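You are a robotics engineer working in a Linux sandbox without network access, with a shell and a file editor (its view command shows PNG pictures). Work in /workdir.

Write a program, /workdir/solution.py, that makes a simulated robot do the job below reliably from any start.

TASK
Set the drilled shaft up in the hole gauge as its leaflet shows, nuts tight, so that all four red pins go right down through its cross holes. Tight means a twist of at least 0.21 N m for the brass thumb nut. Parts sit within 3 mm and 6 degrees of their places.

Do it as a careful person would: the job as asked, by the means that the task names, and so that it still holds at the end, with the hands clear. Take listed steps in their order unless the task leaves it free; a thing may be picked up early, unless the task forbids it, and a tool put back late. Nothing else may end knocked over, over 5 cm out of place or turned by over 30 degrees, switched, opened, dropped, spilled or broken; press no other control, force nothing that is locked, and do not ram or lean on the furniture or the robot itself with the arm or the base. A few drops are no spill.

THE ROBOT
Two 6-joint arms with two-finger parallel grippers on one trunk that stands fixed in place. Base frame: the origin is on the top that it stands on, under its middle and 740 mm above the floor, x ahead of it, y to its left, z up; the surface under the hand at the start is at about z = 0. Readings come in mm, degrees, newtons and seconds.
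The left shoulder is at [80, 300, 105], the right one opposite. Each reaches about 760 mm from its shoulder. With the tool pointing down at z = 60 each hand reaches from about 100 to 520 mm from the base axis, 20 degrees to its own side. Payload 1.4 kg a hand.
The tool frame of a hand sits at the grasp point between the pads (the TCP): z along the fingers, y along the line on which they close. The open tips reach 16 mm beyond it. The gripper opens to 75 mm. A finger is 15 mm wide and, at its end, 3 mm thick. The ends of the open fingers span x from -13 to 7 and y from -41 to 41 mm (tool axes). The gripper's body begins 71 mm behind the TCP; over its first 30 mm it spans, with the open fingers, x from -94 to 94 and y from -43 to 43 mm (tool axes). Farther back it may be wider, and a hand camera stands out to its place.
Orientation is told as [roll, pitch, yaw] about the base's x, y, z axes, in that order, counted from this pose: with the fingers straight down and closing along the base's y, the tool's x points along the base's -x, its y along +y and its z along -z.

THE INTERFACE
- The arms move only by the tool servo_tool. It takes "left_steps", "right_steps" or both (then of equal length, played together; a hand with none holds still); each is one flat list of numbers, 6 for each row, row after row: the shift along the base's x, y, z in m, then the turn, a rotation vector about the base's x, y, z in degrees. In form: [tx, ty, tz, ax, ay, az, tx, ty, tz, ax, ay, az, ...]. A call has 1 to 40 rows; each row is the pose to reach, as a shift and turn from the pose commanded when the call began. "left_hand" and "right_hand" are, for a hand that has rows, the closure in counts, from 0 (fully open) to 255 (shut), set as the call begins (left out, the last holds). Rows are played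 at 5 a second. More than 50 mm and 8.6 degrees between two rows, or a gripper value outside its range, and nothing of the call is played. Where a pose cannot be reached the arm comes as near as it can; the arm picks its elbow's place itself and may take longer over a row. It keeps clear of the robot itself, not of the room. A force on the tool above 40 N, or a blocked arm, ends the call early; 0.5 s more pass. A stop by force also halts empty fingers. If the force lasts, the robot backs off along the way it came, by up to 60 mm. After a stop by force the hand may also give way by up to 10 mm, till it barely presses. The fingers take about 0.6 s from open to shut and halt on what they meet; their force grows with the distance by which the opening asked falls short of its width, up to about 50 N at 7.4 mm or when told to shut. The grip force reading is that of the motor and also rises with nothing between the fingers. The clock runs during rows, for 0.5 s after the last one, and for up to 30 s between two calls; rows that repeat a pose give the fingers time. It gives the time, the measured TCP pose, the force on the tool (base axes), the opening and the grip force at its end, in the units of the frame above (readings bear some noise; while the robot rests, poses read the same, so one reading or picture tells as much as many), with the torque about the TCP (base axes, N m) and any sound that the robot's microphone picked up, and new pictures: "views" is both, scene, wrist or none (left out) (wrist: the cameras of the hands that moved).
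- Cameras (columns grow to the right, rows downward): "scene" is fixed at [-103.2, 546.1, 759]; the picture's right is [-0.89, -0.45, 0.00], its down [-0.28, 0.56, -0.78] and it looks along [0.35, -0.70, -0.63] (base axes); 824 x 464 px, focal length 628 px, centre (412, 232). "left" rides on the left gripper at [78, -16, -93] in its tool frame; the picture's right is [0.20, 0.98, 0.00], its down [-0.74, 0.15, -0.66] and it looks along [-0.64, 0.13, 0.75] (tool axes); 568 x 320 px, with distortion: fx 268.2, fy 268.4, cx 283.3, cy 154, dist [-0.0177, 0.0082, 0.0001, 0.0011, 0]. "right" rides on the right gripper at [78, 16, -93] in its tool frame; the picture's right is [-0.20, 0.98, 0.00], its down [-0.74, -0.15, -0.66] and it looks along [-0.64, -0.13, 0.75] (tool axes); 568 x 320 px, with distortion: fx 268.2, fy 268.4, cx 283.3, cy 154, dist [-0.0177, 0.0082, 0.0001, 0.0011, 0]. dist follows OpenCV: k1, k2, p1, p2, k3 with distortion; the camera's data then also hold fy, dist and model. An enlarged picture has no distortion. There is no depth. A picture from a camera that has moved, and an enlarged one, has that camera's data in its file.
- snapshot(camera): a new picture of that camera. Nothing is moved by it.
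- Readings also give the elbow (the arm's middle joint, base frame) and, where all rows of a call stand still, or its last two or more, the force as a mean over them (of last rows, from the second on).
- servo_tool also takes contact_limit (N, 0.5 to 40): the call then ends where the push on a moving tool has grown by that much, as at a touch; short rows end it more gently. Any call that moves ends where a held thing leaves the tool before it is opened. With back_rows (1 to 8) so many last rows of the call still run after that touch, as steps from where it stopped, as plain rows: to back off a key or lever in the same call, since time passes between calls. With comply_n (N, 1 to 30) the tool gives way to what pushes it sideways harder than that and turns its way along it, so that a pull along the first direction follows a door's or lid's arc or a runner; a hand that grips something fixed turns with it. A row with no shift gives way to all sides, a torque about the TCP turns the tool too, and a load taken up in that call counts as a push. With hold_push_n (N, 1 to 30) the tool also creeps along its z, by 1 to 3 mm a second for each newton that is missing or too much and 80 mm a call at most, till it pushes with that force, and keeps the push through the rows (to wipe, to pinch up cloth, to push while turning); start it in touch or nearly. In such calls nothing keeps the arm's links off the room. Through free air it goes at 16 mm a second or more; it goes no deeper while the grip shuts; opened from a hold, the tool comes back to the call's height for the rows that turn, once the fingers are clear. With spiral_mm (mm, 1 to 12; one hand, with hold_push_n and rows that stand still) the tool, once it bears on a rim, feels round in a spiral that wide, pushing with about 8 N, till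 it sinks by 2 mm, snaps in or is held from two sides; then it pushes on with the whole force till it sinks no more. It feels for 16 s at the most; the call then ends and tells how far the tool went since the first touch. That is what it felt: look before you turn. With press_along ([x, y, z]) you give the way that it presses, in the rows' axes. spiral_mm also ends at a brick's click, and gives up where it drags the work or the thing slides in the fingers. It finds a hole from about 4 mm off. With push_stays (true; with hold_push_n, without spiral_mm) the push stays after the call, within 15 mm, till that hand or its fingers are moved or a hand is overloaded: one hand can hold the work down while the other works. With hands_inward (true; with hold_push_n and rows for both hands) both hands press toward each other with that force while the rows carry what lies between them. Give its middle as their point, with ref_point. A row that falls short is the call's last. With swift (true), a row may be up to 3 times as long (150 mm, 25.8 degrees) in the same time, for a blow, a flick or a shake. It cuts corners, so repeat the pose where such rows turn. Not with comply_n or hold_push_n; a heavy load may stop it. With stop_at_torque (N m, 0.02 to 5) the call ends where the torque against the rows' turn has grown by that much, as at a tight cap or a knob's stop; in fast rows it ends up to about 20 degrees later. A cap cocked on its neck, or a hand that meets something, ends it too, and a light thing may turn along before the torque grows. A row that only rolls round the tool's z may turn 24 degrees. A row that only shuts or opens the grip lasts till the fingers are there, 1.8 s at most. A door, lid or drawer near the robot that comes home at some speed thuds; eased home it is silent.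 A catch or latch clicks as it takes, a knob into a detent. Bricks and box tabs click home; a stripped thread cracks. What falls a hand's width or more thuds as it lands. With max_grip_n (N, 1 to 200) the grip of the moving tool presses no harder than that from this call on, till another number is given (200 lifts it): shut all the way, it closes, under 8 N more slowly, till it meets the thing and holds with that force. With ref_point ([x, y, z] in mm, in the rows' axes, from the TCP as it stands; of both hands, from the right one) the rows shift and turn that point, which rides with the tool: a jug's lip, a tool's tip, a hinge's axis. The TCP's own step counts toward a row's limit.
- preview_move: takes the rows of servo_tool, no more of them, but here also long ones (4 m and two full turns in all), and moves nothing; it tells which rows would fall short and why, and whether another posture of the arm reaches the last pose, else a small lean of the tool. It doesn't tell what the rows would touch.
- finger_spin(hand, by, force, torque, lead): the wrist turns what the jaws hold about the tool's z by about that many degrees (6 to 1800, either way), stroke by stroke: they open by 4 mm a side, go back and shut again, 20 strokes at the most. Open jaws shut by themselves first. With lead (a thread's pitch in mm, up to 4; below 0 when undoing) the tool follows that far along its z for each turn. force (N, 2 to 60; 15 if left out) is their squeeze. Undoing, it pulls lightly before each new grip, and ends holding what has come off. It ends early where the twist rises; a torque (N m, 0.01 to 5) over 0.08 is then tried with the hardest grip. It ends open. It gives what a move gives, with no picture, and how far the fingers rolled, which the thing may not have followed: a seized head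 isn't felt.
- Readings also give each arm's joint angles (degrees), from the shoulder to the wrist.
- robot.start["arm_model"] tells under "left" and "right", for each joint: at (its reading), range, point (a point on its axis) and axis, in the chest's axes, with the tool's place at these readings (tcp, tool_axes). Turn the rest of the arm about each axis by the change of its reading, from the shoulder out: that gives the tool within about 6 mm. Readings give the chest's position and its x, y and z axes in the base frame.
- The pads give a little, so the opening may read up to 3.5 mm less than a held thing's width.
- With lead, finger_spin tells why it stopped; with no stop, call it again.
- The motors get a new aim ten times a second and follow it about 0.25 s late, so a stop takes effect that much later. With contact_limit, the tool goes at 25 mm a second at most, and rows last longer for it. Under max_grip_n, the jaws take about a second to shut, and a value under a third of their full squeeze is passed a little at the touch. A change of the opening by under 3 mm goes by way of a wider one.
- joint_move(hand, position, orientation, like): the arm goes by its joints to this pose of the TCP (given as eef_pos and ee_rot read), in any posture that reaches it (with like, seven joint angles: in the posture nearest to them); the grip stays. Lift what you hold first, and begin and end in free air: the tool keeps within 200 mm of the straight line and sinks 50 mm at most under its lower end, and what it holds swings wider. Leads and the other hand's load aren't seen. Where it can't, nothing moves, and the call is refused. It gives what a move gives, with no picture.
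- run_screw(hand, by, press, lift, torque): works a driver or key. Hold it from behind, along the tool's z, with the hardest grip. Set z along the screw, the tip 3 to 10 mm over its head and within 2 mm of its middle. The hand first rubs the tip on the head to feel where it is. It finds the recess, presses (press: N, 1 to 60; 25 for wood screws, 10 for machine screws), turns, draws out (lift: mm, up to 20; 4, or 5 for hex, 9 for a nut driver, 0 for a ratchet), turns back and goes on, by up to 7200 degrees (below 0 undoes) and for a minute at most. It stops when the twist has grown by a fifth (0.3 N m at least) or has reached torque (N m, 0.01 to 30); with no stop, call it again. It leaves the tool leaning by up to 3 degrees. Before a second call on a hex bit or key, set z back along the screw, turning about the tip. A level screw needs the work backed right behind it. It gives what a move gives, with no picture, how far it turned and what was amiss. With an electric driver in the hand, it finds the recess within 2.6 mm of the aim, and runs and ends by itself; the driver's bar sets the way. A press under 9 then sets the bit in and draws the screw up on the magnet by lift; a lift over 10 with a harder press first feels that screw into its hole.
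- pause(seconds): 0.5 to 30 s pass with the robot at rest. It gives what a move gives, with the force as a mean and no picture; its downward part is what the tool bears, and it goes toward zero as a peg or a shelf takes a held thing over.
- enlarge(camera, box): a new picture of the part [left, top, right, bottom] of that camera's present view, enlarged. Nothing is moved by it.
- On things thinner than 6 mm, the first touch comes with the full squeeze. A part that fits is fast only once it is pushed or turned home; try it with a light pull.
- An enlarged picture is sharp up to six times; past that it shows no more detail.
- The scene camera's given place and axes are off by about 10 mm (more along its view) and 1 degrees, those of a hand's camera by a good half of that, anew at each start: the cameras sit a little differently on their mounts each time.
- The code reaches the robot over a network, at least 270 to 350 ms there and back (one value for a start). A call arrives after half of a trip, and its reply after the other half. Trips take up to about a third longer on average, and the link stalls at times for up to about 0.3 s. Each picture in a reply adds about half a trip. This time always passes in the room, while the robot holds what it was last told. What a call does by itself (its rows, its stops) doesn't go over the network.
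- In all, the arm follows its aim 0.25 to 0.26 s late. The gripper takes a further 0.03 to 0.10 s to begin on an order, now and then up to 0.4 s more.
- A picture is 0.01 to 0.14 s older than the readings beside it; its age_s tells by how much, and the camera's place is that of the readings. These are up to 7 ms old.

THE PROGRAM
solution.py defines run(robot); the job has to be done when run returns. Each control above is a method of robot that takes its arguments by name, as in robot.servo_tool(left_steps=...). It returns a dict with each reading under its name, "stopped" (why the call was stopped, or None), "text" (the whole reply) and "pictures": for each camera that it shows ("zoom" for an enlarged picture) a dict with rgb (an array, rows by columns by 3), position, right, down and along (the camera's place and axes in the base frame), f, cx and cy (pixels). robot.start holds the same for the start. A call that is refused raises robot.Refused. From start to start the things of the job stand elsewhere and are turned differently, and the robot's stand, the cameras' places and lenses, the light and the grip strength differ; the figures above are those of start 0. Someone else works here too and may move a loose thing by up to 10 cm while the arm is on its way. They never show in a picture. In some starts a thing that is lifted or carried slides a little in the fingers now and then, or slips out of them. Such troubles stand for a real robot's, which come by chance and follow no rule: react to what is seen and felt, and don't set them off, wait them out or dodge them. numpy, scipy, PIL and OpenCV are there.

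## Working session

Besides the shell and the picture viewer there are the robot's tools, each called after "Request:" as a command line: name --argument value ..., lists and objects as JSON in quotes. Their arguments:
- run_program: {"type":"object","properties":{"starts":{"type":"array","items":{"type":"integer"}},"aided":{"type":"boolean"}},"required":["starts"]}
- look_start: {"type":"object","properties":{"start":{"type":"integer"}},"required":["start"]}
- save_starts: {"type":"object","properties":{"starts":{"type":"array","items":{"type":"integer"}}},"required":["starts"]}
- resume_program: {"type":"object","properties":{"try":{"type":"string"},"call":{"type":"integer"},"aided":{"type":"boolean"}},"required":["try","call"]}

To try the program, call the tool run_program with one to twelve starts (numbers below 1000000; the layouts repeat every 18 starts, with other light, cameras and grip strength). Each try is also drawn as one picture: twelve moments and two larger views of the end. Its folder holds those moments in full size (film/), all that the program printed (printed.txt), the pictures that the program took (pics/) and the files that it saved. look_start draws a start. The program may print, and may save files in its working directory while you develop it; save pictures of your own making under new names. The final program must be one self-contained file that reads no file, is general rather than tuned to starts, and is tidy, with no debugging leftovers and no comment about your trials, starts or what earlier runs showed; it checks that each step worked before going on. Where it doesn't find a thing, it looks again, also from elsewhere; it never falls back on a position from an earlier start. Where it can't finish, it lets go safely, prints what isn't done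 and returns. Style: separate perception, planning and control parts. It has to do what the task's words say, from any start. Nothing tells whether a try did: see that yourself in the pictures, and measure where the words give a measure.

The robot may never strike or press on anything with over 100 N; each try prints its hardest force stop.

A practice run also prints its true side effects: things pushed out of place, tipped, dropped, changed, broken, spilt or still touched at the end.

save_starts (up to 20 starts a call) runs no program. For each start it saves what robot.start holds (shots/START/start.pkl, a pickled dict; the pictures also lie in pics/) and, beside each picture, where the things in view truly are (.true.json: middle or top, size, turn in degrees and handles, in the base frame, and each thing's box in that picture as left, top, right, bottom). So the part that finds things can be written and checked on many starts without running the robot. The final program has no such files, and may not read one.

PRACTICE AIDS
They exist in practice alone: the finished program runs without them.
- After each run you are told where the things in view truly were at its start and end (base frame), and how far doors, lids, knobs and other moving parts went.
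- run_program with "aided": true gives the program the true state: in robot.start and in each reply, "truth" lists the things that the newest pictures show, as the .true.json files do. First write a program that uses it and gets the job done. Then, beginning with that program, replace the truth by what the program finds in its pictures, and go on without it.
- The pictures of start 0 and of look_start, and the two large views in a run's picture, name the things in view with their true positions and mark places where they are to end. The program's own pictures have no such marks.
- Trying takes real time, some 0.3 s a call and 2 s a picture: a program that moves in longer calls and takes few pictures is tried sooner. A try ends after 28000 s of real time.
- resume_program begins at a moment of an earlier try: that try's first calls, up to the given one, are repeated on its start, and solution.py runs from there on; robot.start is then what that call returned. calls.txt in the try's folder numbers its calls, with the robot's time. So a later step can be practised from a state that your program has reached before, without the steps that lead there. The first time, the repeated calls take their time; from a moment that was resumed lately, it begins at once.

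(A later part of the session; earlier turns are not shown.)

```bash
cd /workdir/dev; cat src/60_control.py
```

```text
# ======================================================================================
# Control: one arm
# ======================================================================================

# The angle by which friction lets each joint rest off its command; the signs keep the TCP quiet.
SLACK = np.array([0.35, 0.7, -0.8, 0.5, 0.55, 0.4])
GRIP_FORCE = 60


class Trouble(Exception):
    """A step did not go as planned."""


class Deadlock(Exception):
    """Nothing more can be done for the job."""


class Stopped(Trouble):
    """The robot ended a move early."""


class Arm:
    """Moves one arm by motor angles, and shakes its joints free of friction where it must be exact."""

    def __init__(self, robot, side):
        self.robot, self.side, self.model = robot, side, ArmModel(side)
        self.cast = Picture(robot.start["pictures"][side]).colour_cast()
        self._take(robot.start)
        self.command = self.read
        self.lead = np.zeros(3)     # by which the robot's own aim lies beyond command, to make up for sag
        self.load = None            # pose of the held thing in the tool's frame

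    def _take(self, reply):
        self.reply = reply
        angles = Rotation.from_euler("xyz", reply[self.side + "_ee_rot"], degrees=True)
        self.read = pose(reply[self.side + "_eef_pos"], angles.as_matrix() @ DOWN)
        self.joints = np.array(reply[self.side + "_joint angles"], float)[[0, 1, 3, 4, 5, 6]]
        exact = solve_joints(self.side, self.read)
        if exact is not None and np.abs(exact - self.joints).max() < 0.3:
            self.joints = exact
        self.opening = reply[self.side + "_gripper_width"]

    @property
    def tool(self):
        return self.model.tool(self.joints)

    @property
    def aim(self):
        """The commanded motor angles."""
        joints = solve_joints(self.side, self.command)
        return self.joints if joints is None else joints

    def reach(self, tool):
        joints = leaning(self.model, tool)
        if joints is None:
            raise Trouble("the %s arm cannot reach %s" % (self.side, tool[:3, 3].round()))
        return joints

    def play(self, postures, opening=None, look=False, **options):
        """Plays one row for each posture."""
        if opening is not None:
            options[self.side + "_hand"] = int(np.clip(round((75.2 - opening) / 0.2955), 0, 255))
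        for first in range(0, len(postures), 40):
            tools = [tool_pose(self.side, joints) for joints in postures[first:first + 40]]
            rows = [np.r_[(tool[:3, 3] - self.command[:3, 3]) / 1000, turn_vector(tool[:3, :3] @ self.command[:3, :3].T)]
                    for tool in tools]
            if look and first + 40 >= len(postures):
                options["views"] = "wrist"
            try:
                self._take(self.robot.servo_tool(**{self.side + "_steps": np.ravel(rows).tolist()}, **options))
            except self.robot.Refused as refusal:
                raise Trouble("a move was refused: %s" % refusal) from refusal
            short = any("out of reach" in key for key in self.reply)
            self.command = tools[-1]
            if short or self.reply["stopped"]:
                self.command, self.lead = self.read, np.zeros(3)
            trace('play', self, len(rows), options)  #DEV
            if self.reply["stopped"]:
                raise Stopped("the %s arm was %s" % (self.side, self.reply["stopped"]))
            if short:
                trace('short', [v for k, v in self.reply.items() if 'out of reach' in k], self.joints)  #DEV
                raise Trouble("the %s arm fell short of a pose" % self.side)

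    def timed(self, leg, pace):
        """Postures along a leg, at most pace mm apart, that begin and end gently."""
        dense = np.vstack([np.linspace(a, b, 4)[:-1] for a, b in zip(leg, leg[1:])] + [leg[-1]])
        tools = [tool_pose(self.side, joints) for joints in dense]
        moves = [as_move(inverse(a) @ b) for a, b in zip(tools, tools[1:])]
        effort = np.r_[0, np.cumsum([max(norm(m[:3]) / pace, norm(m[3:]) / 7.5) + 1e-6 for m in moves])]
        count = int(1.3 * effort[-1]) + 1
        shares = np.arange(1, count + 1) / count
        eased = effort[-1] * (shares - 0.3 * np.sin(2 * np.pi * shares) / (2 * np.pi))
        return list(np.column_stack([np.interp(eased, effort, column) for column in dense.T]))

    def follow(self, legs, pace=40, **options):
        legs = [[self.aim] + list(legs[0])] + list(legs[1:])
        postures = [joints for leg in legs for joints in self.timed(leg, pace)]
        self.play(postures + postures[-1:] * (2 if options.get("look") else 0), **options)

    def glide(self, tool, pace=2.0, strength=1.3, fade=4, **options):
        """Goes straight to a tool pose, pace mm a row, with a shaking that then fades."""
        start = self.model.tool(self.aim)
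        change = as_move(inverse(start) @ tool)
        count = 1 + int(max(norm(change[:3]) / pace, norm(change[3:]) / 2))
        postures = [self.reach(blend(start, tool, (i + 1) / count)) for i in range(count)]
        strengths = np.r_[[strength] * count, np.linspace(strength, 0.8, fade), 0]
        postures += postures[-1:] * (fade + 1)
        signs = (-1) ** np.arange(len(postures))[::-1]
        self.play(list(postures + np.outer(signs * strengths, SLACK)), **options)

    def settle(self, tool, pace=4.0, **options):
        """Comes to rest exactly at a tool pose in free air, and takes what is left over into account."""
        self.glide(tool, pace, 2.2, 9, **options)
        lead = self.lead + 0.7 * (self.command[:3, 3] - self.read[:3, 3])
        if norm(lead) < 8:
            self.command, self.lead = blend(self.command, self.read, 0.7), lead

    def stir(self, tool, radius):
        """Goes round a tool pose in a level spiral, out and in again, with shaking."""
        shares = np.linspace(0, 1, 24)
        postures = [self.reach(shifted(tool, rot_z(900 * share) @ X * radius * np.sin(np.pi * share))) for share in shares]
        self.play(list(postures + np.outer(1.3 * (-1) ** np.arange(len(shares)), SLACK)))

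    def draw_away(self, tool, *manner, **options):
        """Glides toward a tool pose as far as the arm reaches."""
        start = self.model.tool(self.aim)
        for share in (1, 0.7, 0.4):
            if straight(self.model, start, blend(start, tool, share), 2):
                return self.glide(blend(start, tool, share), *manner, **options)

    def back_off(self, **options):
        self.draw_away(self.model.tool(self.aim) @ pose(-STAND_OFF * Z), 6, 1.0, 1, **options)

    def rise(self, height, **options):
        self.draw_away(shifted(self.model.tool(self.aim), height * Z), 4, **options)

    def grip(self, opening):
        self.play([self.aim] * 3, opening=opening, max_grip_n=GRIP_FORCE)

    def view(self):
        """What the hand's camera shows now."""
        def enlarge(box):
            return Picture(self.robot.enlarge(camera=self.side, box=box)["pictures"]["zoom"], self.cast)

        pictures = self.reply.get("pictures") or {}
        if self.side not in pictures:
            pictures = self.robot.snapshot(camera=self.side)["pictures"]
        return View(Picture(pictures[self.side], self.cast), self.model, self.joints, self.opening, enlarge)
```

```bash
cd /workdir/dev; cat src/70_job.py
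```

```text
# ======================================================================================
# Control: the job
# ======================================================================================

NUT_TORQUE = (0.40, 0.32)   # N m, as read with the wrist's friction of up to 0.1 in it: wanted, and least
GAUGE_AREA = ((100, -650), (430, 250))
THREAD_PITCH = 1.25
ON_STUD = 10.5          # a nut lower than this above its seat has slipped over the stud's end
HOME = (1.6, 2.6)       # how far beside and above its seat a part may seem and count as seated


class Job:
    """Finds the gauge and its parts, and fills the seats step by step."""

    def __init__(self, robot):
        self.arms = {side: Arm(robot, side) for side in SIDE}
        self.models = {}        # of the arms that have been calibrated
        self.active = None      # the arm that is not parked
        self.move = None        # the carry that was begun last
        self.errand = None      # the tool pose at which the active hand is at work
        self.bench = None

    # ---- Getting about

    def obstacles(self):
        if self.bench is None:
            return Obstacles(ROBOT_BOXES + [UNKNOWN_LAYER])
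        return obstacles_of(self.bench, None, [UNKNOWN_LAYER] * self.bench.incomplete)

    def travel(self, arm, joints, **options):
        """Takes an arm to a posture over all that is known, with the other arm out of the way."""
        if self.active is not arm:
            self.turn_to(arm, None)
        carried = hand_spheres(round(max(arm.opening, options.get("opening", 0))))
        if arm.load is not None:
            spheres = self.bench.held.kind.spheres
            carried = np.vstack([carried, np.c_[carry(arm.load, spheres[:, :3]), spheres[:, 3]]])
        legs = route(arm.model, arm.aim, joints, self.obstacles(), carried)
        if legs is None:
            raise Trouble("the %s arm finds no free way" % arm.side)
        arm.follow(legs, 40 if arm.load is None else 25, **options)

    def park(self):
        if self.active:
            self.travel(self.active, PARK)
            self.active = None

    def turn_to(self, arm, errand):
        """Makes an arm the active one, at work at a tool pose."""
        if self.active not in (None, arm):
            self.errand = None
            self.park()
        self.active, self.errand = arm, errand

    def nearest_arm(self, point):
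        return min((self.arms[side] for side in self.models),
                   key=lambda arm: norm(point - arm.model.foot) - 80 * (arm is self.active))

    def look_from(self, arm, joints):
        """The view from a posture; None if the arm does not get there."""
        try:
            self.travel(arm, joints, opening=OPEN, look=True)
        except Trouble as trouble:
            print("Giving up a viewpoint:", trouble)
            trace('TROUBLE view', str(trouble))  #DEV
            return None
        return arm.view()

    def look_at(self, arm, points, distance, shunned=()):
        """A view of some points and its line of sight; None for what the arm has no way to get."""
        joints, sight = best_viewpoint(arm.model, points, distance, self.obstacles(), arm.aim, shunned)
        return None if joints is None else self.look_from(arm, joints), sight

    # ---- Getting to know the arms and the bench

    def prepare(self):
        for arm in self.arms.values():
            arm.follow([straight(arm.model, arm.tool, shifted(arm.tool, (-25, 0, 90)))])
            self.travel(arm, PARK, look=True)
            arm.cast = arm.cast * arm.view().pictures[0].colour_cast()
            self.active = None
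        self.locate_gauge()
        for arm in self.arms.values():
            self.calibrate(arm)
        if not self.models:
            raise Deadlock("the hands' pictures of the gauge's base do not agree")

    def locate_gauge(self):
        """Looks over the table for the base, and again at each patch of its colour."""
        for side, x, y in itertools.product(SIDE, (260, 330, 200), (-100, -350, 30, -500)):
            target, shunned = np.array([x, y, 0.0]), []
            for _ in range(3):
                view, sight = self.look_at(self.arms[side], [target], 320, shunned)
                fit = view and find_base(view, GAUGE_AREA)
                if fit:
                    self.bench = Bench(pose((*fit.pose[:2, 3], 0), rot_z(heading(fit.pose[:3, 0]) % 180 - 180)))
                    return
                patches = footprints(view, BASE.lies[0], GAUGE_AREA, 1) if view else []
                if not patches:
                    break
                target, shunned = patches[0][1][:3, 3], shunned + [sight]
        raise Deadlock("the gauge's base was not found")

    def calibrate(self, arm):
        """Fits an arm's model to views of the base from unlike postures; the first arm also fixes the base."""
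        model, frame, views = arm.model, self.bench.frame, []

        def refit():
            fits = [(view, sight_base(view, frame)) for view in views]
            sightings = [(view.joints, inverse(view.camera) @ fit.pose) for view, fit in fits if fit]
            return len(sightings), model.calibrate(frame, sightings, not self.models) if sightings else (frame, np.inf)

        for count in (4, 7, 8, 9):
            postures = varied_viewpoints(model, frame[:3, 3] + 15 * Z, self.obstacles(), arm.aim, count)
            views += filter(None, [self.look_from(arm, joints) for joints in postures])
            if not views:
                return
            model.find_mount(mean_picture([view.pictures[0] for view in views]))
            seen, (frame, error) = refit()
            trace('calibrated', model, frame, seen, error)  #DEV
            if seen >= 8 and error < 1.2:
                break
        if seen >= 5 and error < 2:
            self.bench = self.bench if self.models else Bench(frame)
            self.models[arm.side] = model

    def search(self, kind):
        """Looks about for what is missing, and longer if no part of the kind now needed is known."""
        bench = self.bench
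        while bench.incomplete and len(bench.looks) < (22 if bench.spares(kind) else 45):
            if len(bench.looks) == 14:
                bench.upset.update(LOOSE_KINDS)
            points = next_look(bench, (self.active or self.arms["right"]).model.foot)
            target = points.mean(0)
            shunned = [sight for point, sight in bench.looks if sight is not None and norm(point - target) < 70]
            view, sight = self.look_at(self.nearest_arm(target), points, 200 if shunned else 260, shunned)
            bench.looks.append((target, sight))
            if view:
                bench.review(view)
            trace('search', self.active.side, target, view, bench)  #DEV

    def find(self, seats):
        """Makes sure that a part for some like seats is known; gives False if one turns out to be in its seat."""
        kind = seats[0].kind
        for _ in range(3):
            self.search(kind)
            if self.bench.spares(kind):
                return True
            if any(self.inspect(seat) for seat in seats):
                return False
            self.bench.doubt(kind)
        raise Deadlock("no %s was found" % kind.name)

    # ---- Picking up and putting down

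    def pick(self, move):
        """Takes hold of a thing and lifts it free; gives False if it is no longer where it was seen."""
        arm, thing, grip, bench = self.arms[move.side], move.thing, move.grip, self.bench
        thing.pose, thing.distance = move.take.pose, np.inf
        self.turn_to(arm, thing.pose @ grip.tool)
        self.travel(arm, arm.reach(self.errand @ pose(-STAND_OFF * Z)), opening=move.take.opening, look=True)
        view = arm.view()
        view.zoom(thing.corners, 10)
        if not bench.confirm(view, thing):
            bench.lose(thing, thing.middle)
            return False
        if norm(as_move(inverse(move.take.pose) @ thing.pose) / (9, 9, 9, 22, 22, 22)) > 1:
            return False
        arm.settle(thing.pose @ grip.tool @ pose(-24 * Z), 6)
        for _ in range(3):
            arm.glide(thing.pose @ grip.tool, 3, 1.6, 6, look=True)
            view = arm.view()
            view.zoom(thing.corners, 5)
            covariance = level_spread(thing.pose, 1.5, 1, 1, 2)
            fit = bench.measure(view, thing, thing.pose, covariance, (3, 1.5, 0.8, 0.5), scatter(thing.pose, covariance, 8))
            trace('at grip', thing.kind, view, fit, (inverse(arm.tool) @ fit.pose @ grip.tool)[:3, 3], thing.pose)  #DEV
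            if fit.score < 0.5:
                bench.lose(thing, thing.middle, True)
                raise Trouble("the %s is not seen between the fingers" % thing.kind.name)
            thing.pose = fit.pose
            miss = (inverse(arm.tool) @ thing.pose @ grip.tool)[:3, 3]
            if np.all(np.abs(miss) < (2, 2, 2.2)):
                break
        arm.grip(0)
        trace('gripped', arm.opening, grip.width)  #DEV
        if not -4 < arm.opening - grip.width < 2:
            raise Trouble("the fingers did not close on the %s" % thing.kind.name)
        height = lift_height(bench, thing) + 8
        bench.loose.remove(thing)
        bench.held, arm.load, self.move = thing, pose(miss * (1, 0, 1)) @ inverse(grip.tool), move
        arm.rise(height, look=True)
        self.sight_load(arm, arm.view())
        return True

    def sight_load(self, arm, view):
        load = self.bench.sight_load(view, arm.tool, arm.load)
        if load is None:
            raise Trouble("the %s is not seen in the hand" % self.bench.held.kind.name)
        arm.load, self.bench.held.pose = load, arm.tool @ load

    def let_go(self, arm, opening):
        """Opens the fingers without strain on what they hold, and draws the hand back."""
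        arm.glide(arm.tool, 2, 1.2, 5)
        thing = Thing(self.bench.held.kind, arm.tool @ arm.load)
        self.bench.loose.append(thing)
        self.bench.held = arm.load = None
        arm.grip(opening)
        arm.back_off(look=True)
        self.errand = None
        return thing

    def set_down(self, arm, hold):
        self.travel(arm, arm.reach(shifted(hold.pose, 18 * Z) @ inverse(arm.load)), look=True)
        view = arm.view()
        load = self.bench.sight_load(view, arm.tool, arm.load)
        arm.load = arm.load if load is None else load
        tool = hold.pose @ inverse(arm.load)
        arm.settle(shifted(tool, 8 * Z))
        arm.glide(shifted(tool, -3 * Z), 1.5)
        thing = self.let_go(arm, hold.opening)
        thing.level -= thing.corners[:, 2].min()
        if not self.bench.confirm(arm.view(), thing):
            self.bench.lose(thing, thing.middle, True)

    # ---- Fitting parts into the gauge

    def sight_gauge(self, view, frame):
        frame = self.bench.sight_gauge(view, frame)
        if frame is None:
            raise Trouble("the gauge is not seen clearly")
        return frame

    def insert(self, arm, seat, hold):
        """Lines the held part up over its seat and lowers it, by what the pictures show of both."""
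        frame = self.bench.frame
        goal = inverse(frame) @ hold.pose
        short = goal[2, 3] - seat.pose[2, 3]
        seat = seat._replace(pose=shifted(goal, -short * Z))
        floor = ON_STUD - 2 if seat.kind is NUT else short

        def tool_at(height):
            return frame @ shifted(seat.pose, height * Z) @ inverse(arm.load)

        def sight():
            nonlocal frame
            view = arm.view()
            self.sight_load(arm, view)
            frame = self.sight_gauge(view, frame)
            trace('sight', seat, carry(inverse(frame) @ self.bench.held.pose, seat.feelers) - carry(goal, seat.feelers) + short * Z, inverse(frame) @ arm.model.tool(arm.aim) @ arm.load, arm)  #DEV
            return misfit(seat, inverse(frame) @ self.bench.held.pose)

        def line_up():
            for allowed in (0.7, 0.85, 1, 1.2, 1.5, 2, 3):
                arm.settle(tool_at(seat.entry + HOVER), look=True)
                aside, height = sight()
                if aside < allowed:
                    return height
            raise Trouble("the %s cannot be lined up" % seat.name)

        def lower(height):
            stirs = 0
            while True:
                aimed = max(height - 10, floor - 3.5)
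                arm.glide(tool_at(aimed), 1.5, look=True)
                height = sight()[1]
                stalled = height > aimed + 4.5
                if (height < floor + 1.5 and aimed < floor - 1) or (stalled and stirs == 2):
                    return height
                if stalled:
                    stirs += 1
                    arm.stir(tool_at(height - 2.5), 2 + 1.5 * stirs)

        self.travel(arm, arm.reach(tool_at(seat.entry + HOVER + 8)), look=True)
        sight()
        for _ in range(4):
            height = lower(line_up())
            if height < floor + 3:
                return self.let_go(arm, hold.opening)
            if abs(height - seat.entry) < 3.5:
                # The part bears on the seat's mouth, so the pictures misjudge its distance by what it seems off that.
                line = carry(inverse(frame), arm.model.camera(arm.joints)[:3, 3]) - seat.pose[:3, 3]
                seat = seat._replace(pose=shifted(seat.pose, (height - seat.entry) * line / line[2]))
            arm.glide(tool_at(seat.entry + HOVER + 2), 3, look=True)
            sight()
        raise Trouble("the %s does not go into its seat" % seat.name)

    def inspect(self, seat, thing=None, view=None):
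        """Finds out what stands in a seat, where a thing was left, and notes it; gives whether anything does."""
        bench, shunned = self.bench, []
        target = carry(bench.frame @ seat.pose, seat.kind.middle)
        bench.loose = [other for other in bench.loose if other is not thing]
        bench.mark(seat, False)
        for _ in range(3):
            if view is None:
                view, sight = self.look_at(self.nearest_arm(target), [target], 190, shunned)
                shunned += [sight] if view else []
            frame = view and bench.sight_gauge(view, bench.frame, seat)
            place = None if frame is None else bench.sight_seat(view, frame, seat)
            if place is not None:
                if seat.kind is not NUT and np.all(np.less(misfit(seat, place), HOME)):
                    bench.mark(seat, True)
                else:
                    bench.loose.append(Thing(seat.kind, bench.frame @ place))
                return True
            view = None
        return False

    def tighten(self, seat, nut):
        """Turns a nut that sits on its stud down, stroke by stroke, until it bears the wanted twist."""
        bench, frame = self.bench, self.bench.frame
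        side, first, last = plan_strokes(self.models, bench, seat)
        trace('strokes', side, first, last)  #DEV
        if first - last < 40:
            raise Trouble("no hand can turn the %s" % seat.name)
        arm, heights, wanted = self.arms[side], [], NUT_TORQUE[0]

        def sight():
            nonlocal frame
            view = arm.view()
            frame = self.sight_gauge(view, frame)
            place = bench.sight_seat(view, frame, seat)
            if place is None:
                raise Trouble("the %s is not seen on its stud" % seat.name)
            nut.pose = bench.frame @ place
            return misfit(seat, place)[1]

        self.turn_to(arm, nut_tool(frame, seat, first, 0))
        self.travel(arm, arm.reach(nut_tool(frame, seat, first, 40)), opening=NUT_OPENING, look=True)
        height = sight()
        arm.settle(nut_tool(frame, seat, first, height + 18))
        window = 1 + 900 // (first - last)
        while len(heights) <= window or heights[-1] < heights[-1 - window] - 1:
            for _ in range(3):
                arm.glide(nut_tool(frame, seat, first, height), 3, 1.8, 5, look=True)
                height = sight()
                miss = (inverse(arm.tool) @ nut_tool(frame, seat, first, height))[:3, 3]
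                trace('miss', miss)  #DEV
                if np.all(np.abs(miss) < (2, 2, 1.5)):
                    break
            heights.append(height)
            arm.grip(0)
            if abs(arm.opening - NUT.grips[0].width) > 4:
                raise Trouble("the fingers did not close on the %s" % seat.name)
            yaw, twist = self.stroke(arm, lambda yaw: nut_tool(frame, seat, yaw, height - 1 + THREAD_PITCH * (yaw - first) / 360),
                                     first, last, wanted)
            arm.glide(arm.tool, 2, 0.0, 0)
            arm.grip(NUT_OPENING)
            if twist >= wanted and height < 3:
                arm.back_off(look=True)
                if sight() < HOME[1]:
                    self.errand = None
                    bench.loose.remove(nut)
                    return bench.mark(seat, True)
            if twist:
                wanted = max(wanted - 0.03, NUT_TORQUE[1])
            yaws = np.linspace(yaw, first, 2 + int((first - yaw) / 16))[1:]
            arm.play([arm.reach(nut_tool(frame, seat, angle, height + 1.5)) for angle in yaws], swift=True)
        raise Trouble("the %s does not go down its stud" % seat.name)

    def stroke(self, arm, tool_at, first, last, wanted):
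        """Turns a gripped nut from one yaw toward another; gives the yaw reached and the twist that it bore."""
        def present_yaw():
            return first - (heading(tool_at(first)[:3, 0]) - heading(arm.tool[:3, 0]) + 60) % 360 + 60

        def log(tag):  #DEV
            trace(tag, round(present_yaw(), 1), (inverse(tool_at(present_yaw())) @ arm.tool)[:3, 3], arm.aim - arm.joints, arm.reply[arm.side + '_moment'], arm.reply[arm.side + '_ft_force'], arm.opening)  #DEV
        try:
            arm.play([arm.reach(tool_at(yaw)) for yaw in np.arange(first, last, -6)[1:]], stop_at_torque=0.2)
            log('turned')  #DEV
            return present_yaw(), 0
        except Stopped:
            log('resisted')  #DEV
        twists = [0, 0, 0]
        for yaw in np.arange(present_yaw(), last, -3)[1:24]:
            arm.play([arm.reach(tool_at(yaw))] * 2)
            log('twist')  #DEV
            twists = sorted(twists + [arm.reply[arm.side + "_moment"][2]])[-3:]
            if np.mean(twists) >= wanted:
                break
        return present_yaw(), np.mean(twists)

    # ---- The steps, and what is done when one goes wrong

    def advance(self, seats):
        """Does the next thing toward filling one of some like seats."""
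        bench, kind = self.bench, seats[0].kind
        for seat in seats if kind is NUT else ():
            nut = occupant(bench, seat)
            if nut and misfit(seat, bench.in_gauge(nut))[1] < ON_STUD:
                return self.tighten(seat, nut)
        if not self.find(seats):
            return
        trace('plan', self)  #DEV
        move = plan_move(self.models, bench, seats)
        trace('move', seats[0], move)  #DEV
        if move is None:
            for thing in bench.spares(kind):
                bench.lose(thing, thing.middle, True)
            raise Trouble("no hand can bring in the %s" % kind.name)
        if not self.pick(move):
            self.errand = None
            return
        arm, self.errand = self.arms[move.side], move.put.pose @ move.grip.tool
        if move.seat is None:
            return self.set_down(arm, move.put)
        thing = self.insert(arm, move.seat, move.put)
        if not self.inspect(move.seat, thing, arm.view()):
            bench.lose(thing, thing.middle, True)

    def recover(self):
        """Frees the hand after a step has gone wrong, and notes what has become of its load."""
        arm, bench, thing = self.active, self.bench, self.bench.held
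        if self.errand is None:
            return
        gripped = thing is not None and arm.opening > self.move.grip.width - 5
        if gripped or thing is None:
            arm.model.setbacks.append(self.errand)
        if gripped:
            arm.rise(max(0, BAR_LEVEL + 35 - carry(arm.tool @ arm.load, thing.kind.shape.corners)[:, 2].min()))
            hold = plan_put_aside(arm.model, bench, Grip(inverse(arm.load), self.move.grip.width, 0), self.move.take.pose[:3, :3])
            if hold:
                self.errand = hold.pose @ inverse(arm.load)
                return self.set_down(arm, hold)
        if thing:
            thing.pose = arm.tool @ arm.load
            bench.held = arm.load = None
        self.errand = None
        arm.grip(min(arm.opening + 16, OPEN))
        try:
            arm.back_off()
        finally:
            if thing:
                self.trace_fall(thing)

    def trace_fall(self, thing):
        """Notes a part that has left the hand; one that fell by the gauge may be in its seat, or have hit the shaft."""
        bench, seat = self.bench, self.move.seat
        if not (seat and misfit(seat, bench.in_gauge(thing))[0] < 15 and self.inspect(seat)):
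            bench.lose(thing, thing.middle, True)
        if thing.kind is BAR and norm(bench.in_gauge(thing)[:2, 3]) < 220:
            self.recheck(STEPS[1])

    def recheck(self, seats):
        for seat in seats:
            if seat.name in self.bench.seated and not self.inspect(seat):
                self.bench.lose(Thing(seat.kind, pose()), carry(self.bench.frame, seat.pose[:3, 3]), True)

    def fill(self):
        """Works at the first step that has empty seats until none is left."""
        troubled, tries = False, Counter()
        while troubled or self.undone():
            empty = self.undone() or SEATS[-1:]
            seats = [seat for seat in empty if seat.kind is empty[0].kind]
            tries[seats[0].name] += 1
            if tries[seats[0].name] > 30:
                raise Deadlock("too many tries at the " + seats[0].name)
            try:
                self.recover() if troubled else self.advance(seats)
                troubled = False
            except Trouble as trouble:
                print("Trying again:", trouble)
                trace('TROUBLE', str(trouble))  #DEV
                troubled = True

    def assemble(self):
        self.fill()
        self.recheck(STEPS[-1])
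        self.fill()

    def withdraw(self):
        """Puts down what is held and takes the hands clear."""
        for _ in range(3):
            try:
                if self.bench:
                    self.recover()
                return self.park()
            except Trouble as trouble:
                print("While taking the hands clear:", trouble)

    def undone(self):
        return [seat for seat in SEATS if not (self.bench and seat.name in self.bench.seated)]


def run(robot):
    job = Job(robot)
    trace('job', job)  #DEV
    try:
        job.prepare()
        job.assemble()
    except (Trouble, Deadlock) as reason:
        print("Stopping:", reason)
    job.withdraw()
    undone = ", ".join(seat.name for seat in job.undone())
    print("Not done: " + undone if undone else "The shaft is set up, with all four pins down.")
```

```bash
cd /workdir/dev; cat src/50_routes.py src/55_plan.py
```

```text
# ======================================================================================
# Planning: free space, routes and viewpoints
# ======================================================================================

MARGIN = 3.0        # kept from the ends of the joints' ranges
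HUB = np.array([-5.0, 100, 70, 90, 0])      # the arm drawn in and high, whatever the first joint's angle
PARK = np.r_[-35, HUB]
FREE_SPOTS = [(0, -0.22, 1), (0, -0.36, 1), (0.5, -0.25, 1), (-0.5, -0.25, 1)]     # lines of sight past the fingers


class Obstacles:
    """The table and boxes with rounded upright edges, each given as (pose, half sizes, radius)."""

    def __init__(self, boxes):
        backs = np.array([inverse(box[0]) for box in boxes])
        self.turns, self.shifts = backs[:, :3, :3].transpose(0, 2, 1), backs[:, None, :3, 3]
        self.radii = np.array([[box[2]] for box in boxes], float)
        self.cores = np.array([[box[1]] for box in boxes], float) - self.radii[..., None] * (1, 1, 0)

    def _distances(self, points, chosen=slice(None)):
        gaps = np.abs(points @ self.turns[chosen] + self.shifts[chosen]) - self.cores[chosen]
        x, y, z = gaps[..., 0], gaps[..., 1], gaps[..., 2]
        flat = np.hypot(np.maximum(x, 0), np.maximum(y, 0)) + np.minimum(np.maximum(x, y), 0) - self.radii[chosen]
        return np.hypot(np.maximum(flat, 0), np.maximum(z, 0)) + np.minimum(np.maximum(flat, z), 0)

    def gaps(self, spheres, table=0.0):
        """The gaps, up to 40, from the spheres to the table (taken as lying at that height) and to each box."""
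        middle = spheres[:, :3].mean(0)
        size = (np.linalg.norm(spheres[:, :3] - middle, axis=1) + spheres[:, 3]).max()
        gaps = self._distances(middle[None])[:, 0] - size
        near = gaps < 40
        if near.any():
            gaps[near] = (self._distances(spheres[:, :3], near) - spheres[:, 3]).min(1)
        return np.minimum(np.r_[(spheres[:, 2] - spheres[:, 3]).min() - table, gaps], 40)

    def clearance(self, spheres, table=0.0):
        return float(self.gaps(spheres, table).min())


def upright_box(low, high, radius=0.0, frame=np.eye(4)):
    low, high = np.array(low, float), np.array(high, float)
    return frame @ pose((low + high) / 2), (high - low) / 2, radius


ROBOT_BOXES = [upright_box((22, -402, 0), (98, -198, 20)), upright_box((22, 198, 0), (98, 402, 20)),
               upright_box((-55, -55, 0), (55, 55, 30), 55)]
UNKNOWN_LAYER = upright_box((60, -900, 0), (480, 900, 60))


def obstacles_of(bench, without=None, extra=()):
    """The known things, the leaflets behind the gauge, and the other kit to its left unless a thing lies on that."""
    frame = bench.frame
    kit = [upright_box((-900, -130, 0), (-294, 130, 40), 0, frame), upright_box((-340, 75, 0), (-302, 115, 100), 0, frame),
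           upright_box((-900, -130, 0), (-400, 130, 145), 0, frame)]
    kit = [box for box in kit if not without or Obstacles([box]).clearance(np.r_[without.middle, 0][None], -99) > 5]
    leaflets = upright_box((-900, 0, 0), (300, 30, 330), 0, frame @ pose(186 * Y, rot_x(-25)))
    boxes = [box for thing in bench.things if thing is not without for box in thing.boxes]
    return Obstacles(ROBOT_BOXES + [leaflets] + kit + bench.rest + boxes + list(extra))


def leaning(model, tool):
    """Motor angles for a tool pose, leant outward about the TCP as far as the arm's reach asks."""
    axis = unit(np.cross(tool[:3, 3] - model.foot, Z))
    for lean in itertools.chain(np.arange(0, 6, 0.5), range(6, 60, 3)):
        joints = model.joints(pose(tool[:3, 3], turn(lean * axis) @ tool[:3, :3]), MARGIN - 1)
        if joints is not None:
            return joints
    return None


def straight(model, start, goal, step=10.0):
    """Motor angles along the straight way between two tool poses; None if it leaves the reach."""
    count = 1 + int(norm(goal[:3, 3] - start[:3, 3]) / step)
    postures = [leaning(model, blend(start, goal, (i + 1) / count)) for i in range(count)]
    return None if any(joints is None for joints in postures) else postures


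def arch(model, start, goal, spare_room):
    """The room to spare, and legs of motor angles that go up, across and down no higher than need be."""
    ends = [model.tool(joints) for joints in (start, goal)]
    best, most = [], -np.inf
    for height in (0, 70, 100, 130, 160, 200, 250, 300):
        climbs = [straight(model, end, shifted(end, (height - end[2, 3]) * Z), 20) if height > end[2, 3] + 5 else []
                  for end in ends]
        if any(climb is None for climb in climbs) or (height and not any(climbs)):
            continue
        up, down = [start] + climbs[0], climbs[1][::-1] + [goal]
        across = list(np.linspace(up[-1], down[0], 2 + int(np.abs((up[-1] - down[0]) * (3, 3, 3, 2, 2, 1)).max() / 9)))
        spare = min(map(spare_room, up[1:] + across + down[:-1]))
        if spare > most:
            best, most = [leg for leg in (up, across, down) if len(leg) > 1], spare
        if spare >= 0:
            break
    return most, best


def via_postures(start, goal):
    """High postures by way of which an arm may get from one posture to another; the plainest first."""
    for shoulder, wrist in itertools.product((0, 20), (0, 0.5, 1)):
        for share in (0.5, 0, 1):
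            mixed, hub = start + share * (goal - start), np.r_[0, HUB] + shoulder * np.array([0, 1, -1.5, 0.5, 0, 0])
            yield np.r_[np.clip(mixed[0], -90, 70), hub[1:3], (hub + wrist * (mixed - hub))[3:]]


def route(model, start, goal, obstacles, carried):
    """Legs of motor angles to a goal; None if there is no room.

    The way keeps well clear of each obstacle, but for the stretch near an end that is itself close to it.
    """
    ends = np.array([model.tool(joints)[:3, 3] for joints in (start, goal)])
    rooms = np.array([model.gaps(joints, carried, obstacles) for joints in (start, goal)])
    ample, least = np.r_[14, [25] * (rooms.shape[1] - 1)], np.minimum(rooms.min(0) - 2, 2)

    def spare_room(joints):
        gaps = model.gaps(joints, carried, obstacles)
        distances = np.linalg.norm(ends - model.tool(joints)[:3, 3], axis=1, keepdims=True)
        return -np.inf if np.any(gaps < least) else (gaps - np.minimum((rooms + 0.25 * distances).min(0), ample)).min() + 2

    spare, legs = arch(model, start, goal, spare_room)
    for tried, via in enumerate(via_postures(start, goal)):
        if spare > -6 - tried:
            break
        (first, there), (second, on) = arch(model, start, via, spare_room), arch(model, via, goal, spare_room)
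        if min(first, second) > spare:
            spare, legs = min(first, second), there + on
    trace('route', spare, tried + 1)  #DEV
    return legs or None


def viewpoints(model, target, distance, spot=FREE_SPOTS[0]):
    """Motor angles, with the line of sight, that bring a point to a spot of the picture."""
    azimuth = rot_z(heading(target - model.foot))
    for pitch, lean, yaw in itertools.product(range(-60, 31, 15), range(-45, 46, 15), range(-120, 121, 30)):
        rotation = azimuth @ rot_y(pitch) @ rot_x(lean) @ rot_z(yaw) @ DOWN
        sight = rotation @ model.mount[:3, :3] @ unit(spot)
        if sight[2] < -0.55:
            joints = model.joints(pose(target - distance * sight - rotation @ model.mount[:3, 3], rotation), MARGIN + 2)
            if joints is not None:
                yield joints, sight


def best_viewpoint(model, points, distance, obstacles, start, shunned=()):
    """A steep view of all of some points, or else of their middle, along another line than the shunned ones."""
    def cost(candidate):
        joints, sight = candidate
        return (angle_between(sight, -Z) + 0.08 * np.abs(joints - start).sum()
                + 2 * sum(max(0, 35 - angle_between(sight, other)) for other in shunned))

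    def shows_all(joints):
        near = carry(inverse(model.tool(joints)), points)
        seen = carry(inverse(model.mount), near)
        return np.all(np.abs(seen[:, :2]) < seen[:, 2:] * (0.98, 0.53)) and not fingers.hides(model.mount[:3, 3], near, 2).any()

    hand, fingers = hand_spheres(OPEN), finger_cover(OPEN)
    for partly, further, spot in itertools.product((False, True), (0, 40, -40, 100, -80), FREE_SPOTS):
        for joints, sight in sorted(viewpoints(model, np.mean(points, axis=0), distance + further, spot), key=cost):
            if (partly or shows_all(joints)) and model.room(joints, hand, obstacles) > 20:
                return joints, sight
    return None, None


def varied_viewpoints(model, target, obstacles, start, count):
    """Postures as unlike each other as may be that all show a point, in a short order."""
    hand = hand_spheres(OPEN)
    free = []
    for distance in (210, 290, 370, 450):
        if distance < 300 or len(free) < 12 * count:
            free += [joints for joints, _ in viewpoints(model, target, distance)
                     if abs(joints[4] - 90) < 40 and model.room(joints, hand, obstacles) > 20]
    if len(free) < count:
        return free
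    free = np.array(free)
    scaled = free * (2, 1, 1, 1, 1.3, 0.6)
    picked = [int(np.abs(free - start).sum(1).argmin())]
    while len(picked) < count:
        picked.append(int(np.linalg.norm(scaled[:, None] - scaled[picked], axis=2).min(1).argmax()))
    tour = [start]
    while picked:
        picked.sort(key=lambda i: -np.abs(free[i] - tour[-1]).max())
        tour.append(free[picked.pop()])
    return tour[1:]


def next_look(bench, foot):
    """The points to look at next for what is missing."""
    def fresh(points):
        return 0.4 ** sum(np.linalg.norm((points - point)[..., :2], axis=-1) < 35 for point, _ in bench.looks)

    def handy(points):
        return np.where(np.linalg.norm((points - foot)[..., :2], axis=-1) < 400, 1, 0.5)

    worth = cv2.GaussianBlur(bench.unseen, (0, 0), 3.5, borderType=cv2.BORDER_CONSTANT) * fresh(bench.cells) * handy(bench.cells)
    choices = [(worth.max(), bench.cells.reshape(-1, 1, 3)[worth.argmax()])]
    for merit, kind, outline in bench.hints:
        heart = outline.mean(0)
        if bench.missing(kind) and not bench.taken(heart, kind):
            choices.append((merit * fresh(heart) * handy(heart), outline))
    return max(choices, key=lambda choice: choice[0])[1]


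# ======================================================================================
# Planning: which hand takes which part by which grip
# ======================================================================================

STAND_OFF = 45.0        # the hand comes and goes along its fingers from this far
HOVER = 5.0             # gap under a part while it is lined up with its seat
RELAY_COST = 45.0
NUT_OPENING = 48.0

# A way to hold a part at one place: its awkwardness, the part's pose and how wide the fingers may open.
Hold = namedtuple("Hold", "cost pose opening")
# One carry of a thing; seat is None where it is only set down to be gripped anew.
Move = namedtuple("Move", "cost side thing grip take put seat")


def sight_cost(model, tool, target, obstacles):
    """A penalty for a flat or a barred line of sight from the hand's camera to a point."""
    eye = carry(tool, model.mount[:3, 3])
    line = np.linspace(eye, target + 30 * unit(eye - target), 12)
    return max(0, angle_between(target - eye, -Z) - 60) + 30 * (obstacles.clearance(np.c_[line, [5] * 12]) < 0)


def rate_hold(model, kind, place, grip, obstacles, rise, exact=False):
    """The Hold of a part at a place, from which it can go straight up by rise; None if there is none.

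    Unless the place must be met exactly, the fingers may at worst graze what lies next to it.
    """
    tool = place @ grip.tool
    if tool[2, 2] > -0.3 or abs(tool[2, 1]) > 0.72:
        return None
    postures = [model.joints(frame, MARGIN) for frame in (tool, shifted(tool, rise * Z))]
    if any(joints is None for joints in postures):
        return None
    way = [postures[0]] + [leaning(model, tool @ pose(-back * Z)) for back in (12, 26, STAND_OFF)]
    if any(joints is None for joints in way):
        return None
    strain = (0.25 * angle_between(tool[:3, 2], -Z) + 30 * abs(tool[2, 1]) + 0.1 * abs(postures[0][5])
              + 0.15 * abs(postures[0][4] - 90) + max(0, 15 - min(map(joint_margin, postures)))
              + sight_cost(model, tool, carry(place, kind.heart), obstacles) * (1 if exact else 0.4))
    for setback in model.setbacks:
        change = as_move(inverse(setback) @ tool)
        strain += 70 * max(0, 1 - norm(change / (40, 40, 40, 35, 35, 35)))
    holds, floor = [], min(0, carry(place, kind.shape.corners)[:, 2].min())
    for gap in (10, 6, 3.5):
        hand = hand_spheres(grip.width + 2 * gap)
        if (carry(tool, hand[:, :3])[:, 2] - hand[:, 3]).min() < floor - 1:
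            continue
        gaps = np.min([model.gaps(joints, hand, obstacles, -12) for joints in way], axis=0)
        room = gaps.min()
        if gaps[0] > 0 and room > (1 if exact else -6):
            cost = strain + 1.5 * (10 - gap) + 3 * max(0, 8 - room) + 15 * max(0, 1 - room) + 4 * max(0, 12 - gaps[0])
            holds.append(Hold(cost, place, grip.width + 2 * gap))
        if not -16 < room < 8:
            break
    return min(holds, key=lambda hold: hold.cost, default=None)


def holds_at(models, kind, place, obstacles, rise, keys=None, exact=False):
    """The best Hold at a place for each (side, grip) that has one."""
    best = {}
    for side, grip in itertools.product(models, kind.grips) if keys is None else keys:
        holds = [rate_hold(models[side], kind, place @ twin, grip, obstacles, rise, exact) for twin in kind.twins]
        if any(holds):
            best[side, grip] = min(filter(None, holds), key=lambda hold: hold.cost)
    return best


def seat_holds(models, frame, seat, obstacles):
    """The Holds in which a part can be brought into a seat."""
    keys, holds = list(itertools.product(models, seat.kind.grips)), {}
    for change, penalty in [(pose(), 0)] + seat.kind.makeshifts:
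        found = holds_at(models, seat.kind, frame @ seat.pose @ change, obstacles, seat.entry + HOVER - change[2, 3], keys, True)
        holds.update({key: hold._replace(cost=hold.cost + penalty) for key, hold in found.items()})
        keys = [key for key in keys if key not in holds]
    return holds


def occupant(bench, seat):
    """The loose part that stands in or on a seat without being home; or None."""
    return next((thing for thing in bench.spares(seat.kind) if misfit(seat, bench.in_gauge(thing))[0] < 8), None)


def lift_height(bench, thing):
    """How far a thing must go straight up to be free of what it stands in."""
    for seat in SEATS:
        if occupant(bench, seat) is thing:
            return max(seat.entry + HOVER - misfit(seat, bench.in_gauge(thing))[1], 6)
    return 36 if thing.kind is PIN and thing.pose[2, 2] > 0.9 else 12


def best_move(thing, takes, puts, seat):
    moves = [Move(takes[side, grip].cost + put.cost + grip.cost, side, thing, grip, takes[side, grip], put, seat)
             for (side, grip), put in puts.items() if (side, grip) in takes]
    return min(moves, key=lambda move: move.cost, default=None)


def free_spots(bench, thing, feet):
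    """Points of the table with room for a thing, well within reach of some arms' feet; the best first."""
    obstacles = obstacles_of(bench, thing)
    points = level_grid(*bench.area, 25, 5).reshape(-1, 3)
    radius = min(thing.kind.size, 40)
    costs = np.array([max(abs(norm((point - foot)[:2]) - 280) for foot in feet) + 0.1 * norm(point - thing.middle)
                      - 4 * obstacles.clearance(np.r_[point, radius + 15][None], -99) for point in points])
    spots = []
    for point in points[np.argsort(costs)]:
        if all(norm(point - spot) > 60 for spot in spots) and obstacles.clearance(np.r_[point, radius][None], -99) > 8:
            spots.append(point * (1, 1, 0))
    return spots


def table_poses(kind, spot):
    """The ways in which a part can be left on the table at a spot."""
    if kind is VEE:
        return [pose(spot) @ place for lie in kind.lies[:3] for place in lie.poses]
    if kind is PIN:
        return [pose(spot) @ place for place in kind.lies[1].poses]
    if kind is NUT:
        return [pose(spot) @ place for lie in kind.lies[:2] for place in lie.poses]
    return [pose(spot + (5 * Z if kind is SHAFT else 0), rot_z(yaw)) for yaw in range(0, 180, 30)]


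def has_room(obstacles, kind, place):
    return obstacles.clearance(np.c_[carry(place, kind.spheres[:, :3]), kind.spheres[:, 3]], -99) > 8


def plan_relay(models, bench, thing, takes, puts):
    """The first of the moves that bring a thing to its seat by one stop on the table, or else by two; or None."""
    def cost(start, end):
        move = best_move(thing, start, end, None)
        return move.cost + RELAY_COST if move else np.inf

    kind, obstacles, relays = thing.kind, obstacles_of(bench, thing), []
    first, last = (models[min(holds, key=lambda key: holds[key].cost)[0]].foot for holds in (takes, puts))
    choices = [free_spots(bench, thing, feet) for feet in ([first, last], [last], [first])]
    spots = list(dict.fromkeys(tuple(spot) for row in zip(*choices) for spot in row))
    for keys, most in ((list({**takes, **puts}), 12), (None, 6)):
        stops = []
        for tried, spot in enumerate(spots[:most]):
            if relays and tried >= 3:
                break
            stops += [holds_at(models, kind, place, obstacles, 12, keys) for place in table_poses(kind, np.array(spot))
                      if has_room(obstacles, kind, place)]
            onward = [cost(stop, puts) for stop in stops]
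            if keys is None:
                onward = [min(cost(stop, other) + rest for other, rest in zip(stops, onward)) for stop in stops]
            moves = [(best_move(thing, takes, stop, None), rest) for stop, rest in zip(stops, onward) if rest < np.inf]
            relays = [move._replace(cost=move.cost + rest) for move, rest in moves if move]
        if relays:
            return min(relays, key=lambda move: move.cost)
    return None


def plan_move(models, bench, seats):
    """The best next move toward filling one of some like seats; or None.

    A part that lies on the gauge goes first, else the one that is hardest to bring in.
    """
    spares = bench.spares(seats[0].kind)
    astray = next((thing for thing in spares if np.all(np.abs(bench.in_gauge(thing)[:2, 3]) < (135, 55))), None)
    obstacles = obstacles_of(bench, astray)
    puts = [(seat, seat_holds(models, bench.frame, seat, obstacles)) for seat in seats
            if occupant(bench, seat) in (None, astray)]
    any_put = {}
    for key, hold in sorted((item for _, holds in puts for item in holds.items()), key=lambda item: -item[1].cost):
        any_put[key] = hold
    moves = []
    for thing in [astray] if astray else spares:
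        takes = holds_at(models, thing.kind, thing.pose, obstacles_of(bench, thing), lift_height(bench, thing))
        options = list(filter(None, (best_move(thing, takes, holds, seat) for seat, holds in puts)))
        if takes and any_put and not any(move.cost < 110 for move in options):
            options += filter(None, [plan_relay(models, bench, thing, takes, any_put)])
        if options:
            moves.append(min(options, key=lambda move: move.cost))
    return max(moves, key=lambda move: move.cost, default=None)


def plan_put_aside(model, bench, grip, rotation):
    """A Hold that leaves the held thing on the table, upright as at a rotation; or None."""
    kind, obstacles = bench.held.kind, obstacles_of(bench)
    tips = carry(grip.tool, hand_spheres(grip.width)[:, :3])
    lowest = (np.vstack([kind.shape.corners, tips]) @ rotation[2]).min()
    for spot in free_spots(bench, bench.held, [model.foot]):
        places = [pose(spot - lowest * Z, rot_z(yaw) @ rotation) for yaw in range(0, 360, 30)]
        holds = [rate_hold(model, kind, place, grip, obstacles, 12) for place in places if has_room(obstacles, kind, place)]
        if any(holds):
            return min(filter(None, holds), key=lambda hold: hold.cost)
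    return None


def nut_tool(frame, seat, yaw, height):
    """The tool's pose that grips a nut from above on its stud."""
    return frame @ seat.pose @ pose(height * Z, rot_z(yaw)) @ NUT.grips[0].tool


def plan_strokes(models, bench, seat):
    """The side whose hand can roll farthest about a stud, and the yaws at which a stroke begins and ends."""
    obstacles, hand = obstacles_of(bench, occupant(bench, seat)), hand_spheres(NUT_OPENING)
    best = (None, 0, 0)
    for side, model in models.items():
        last = None
        for yaw in range(-360, 360, 5):
            postures = [model.joints(nut_tool(bench.frame, seat, yaw, height), MARGIN + 1) for height in (-2, 12)]
            if any(joints is None for joints in postures) or model.room(postures[1], hand, obstacles) < 3:
                last = None
                continue
            last = yaw if last is None else last
            if yaw - last > best[1] - best[2]:
                best = (side, yaw, last)
    return best
```

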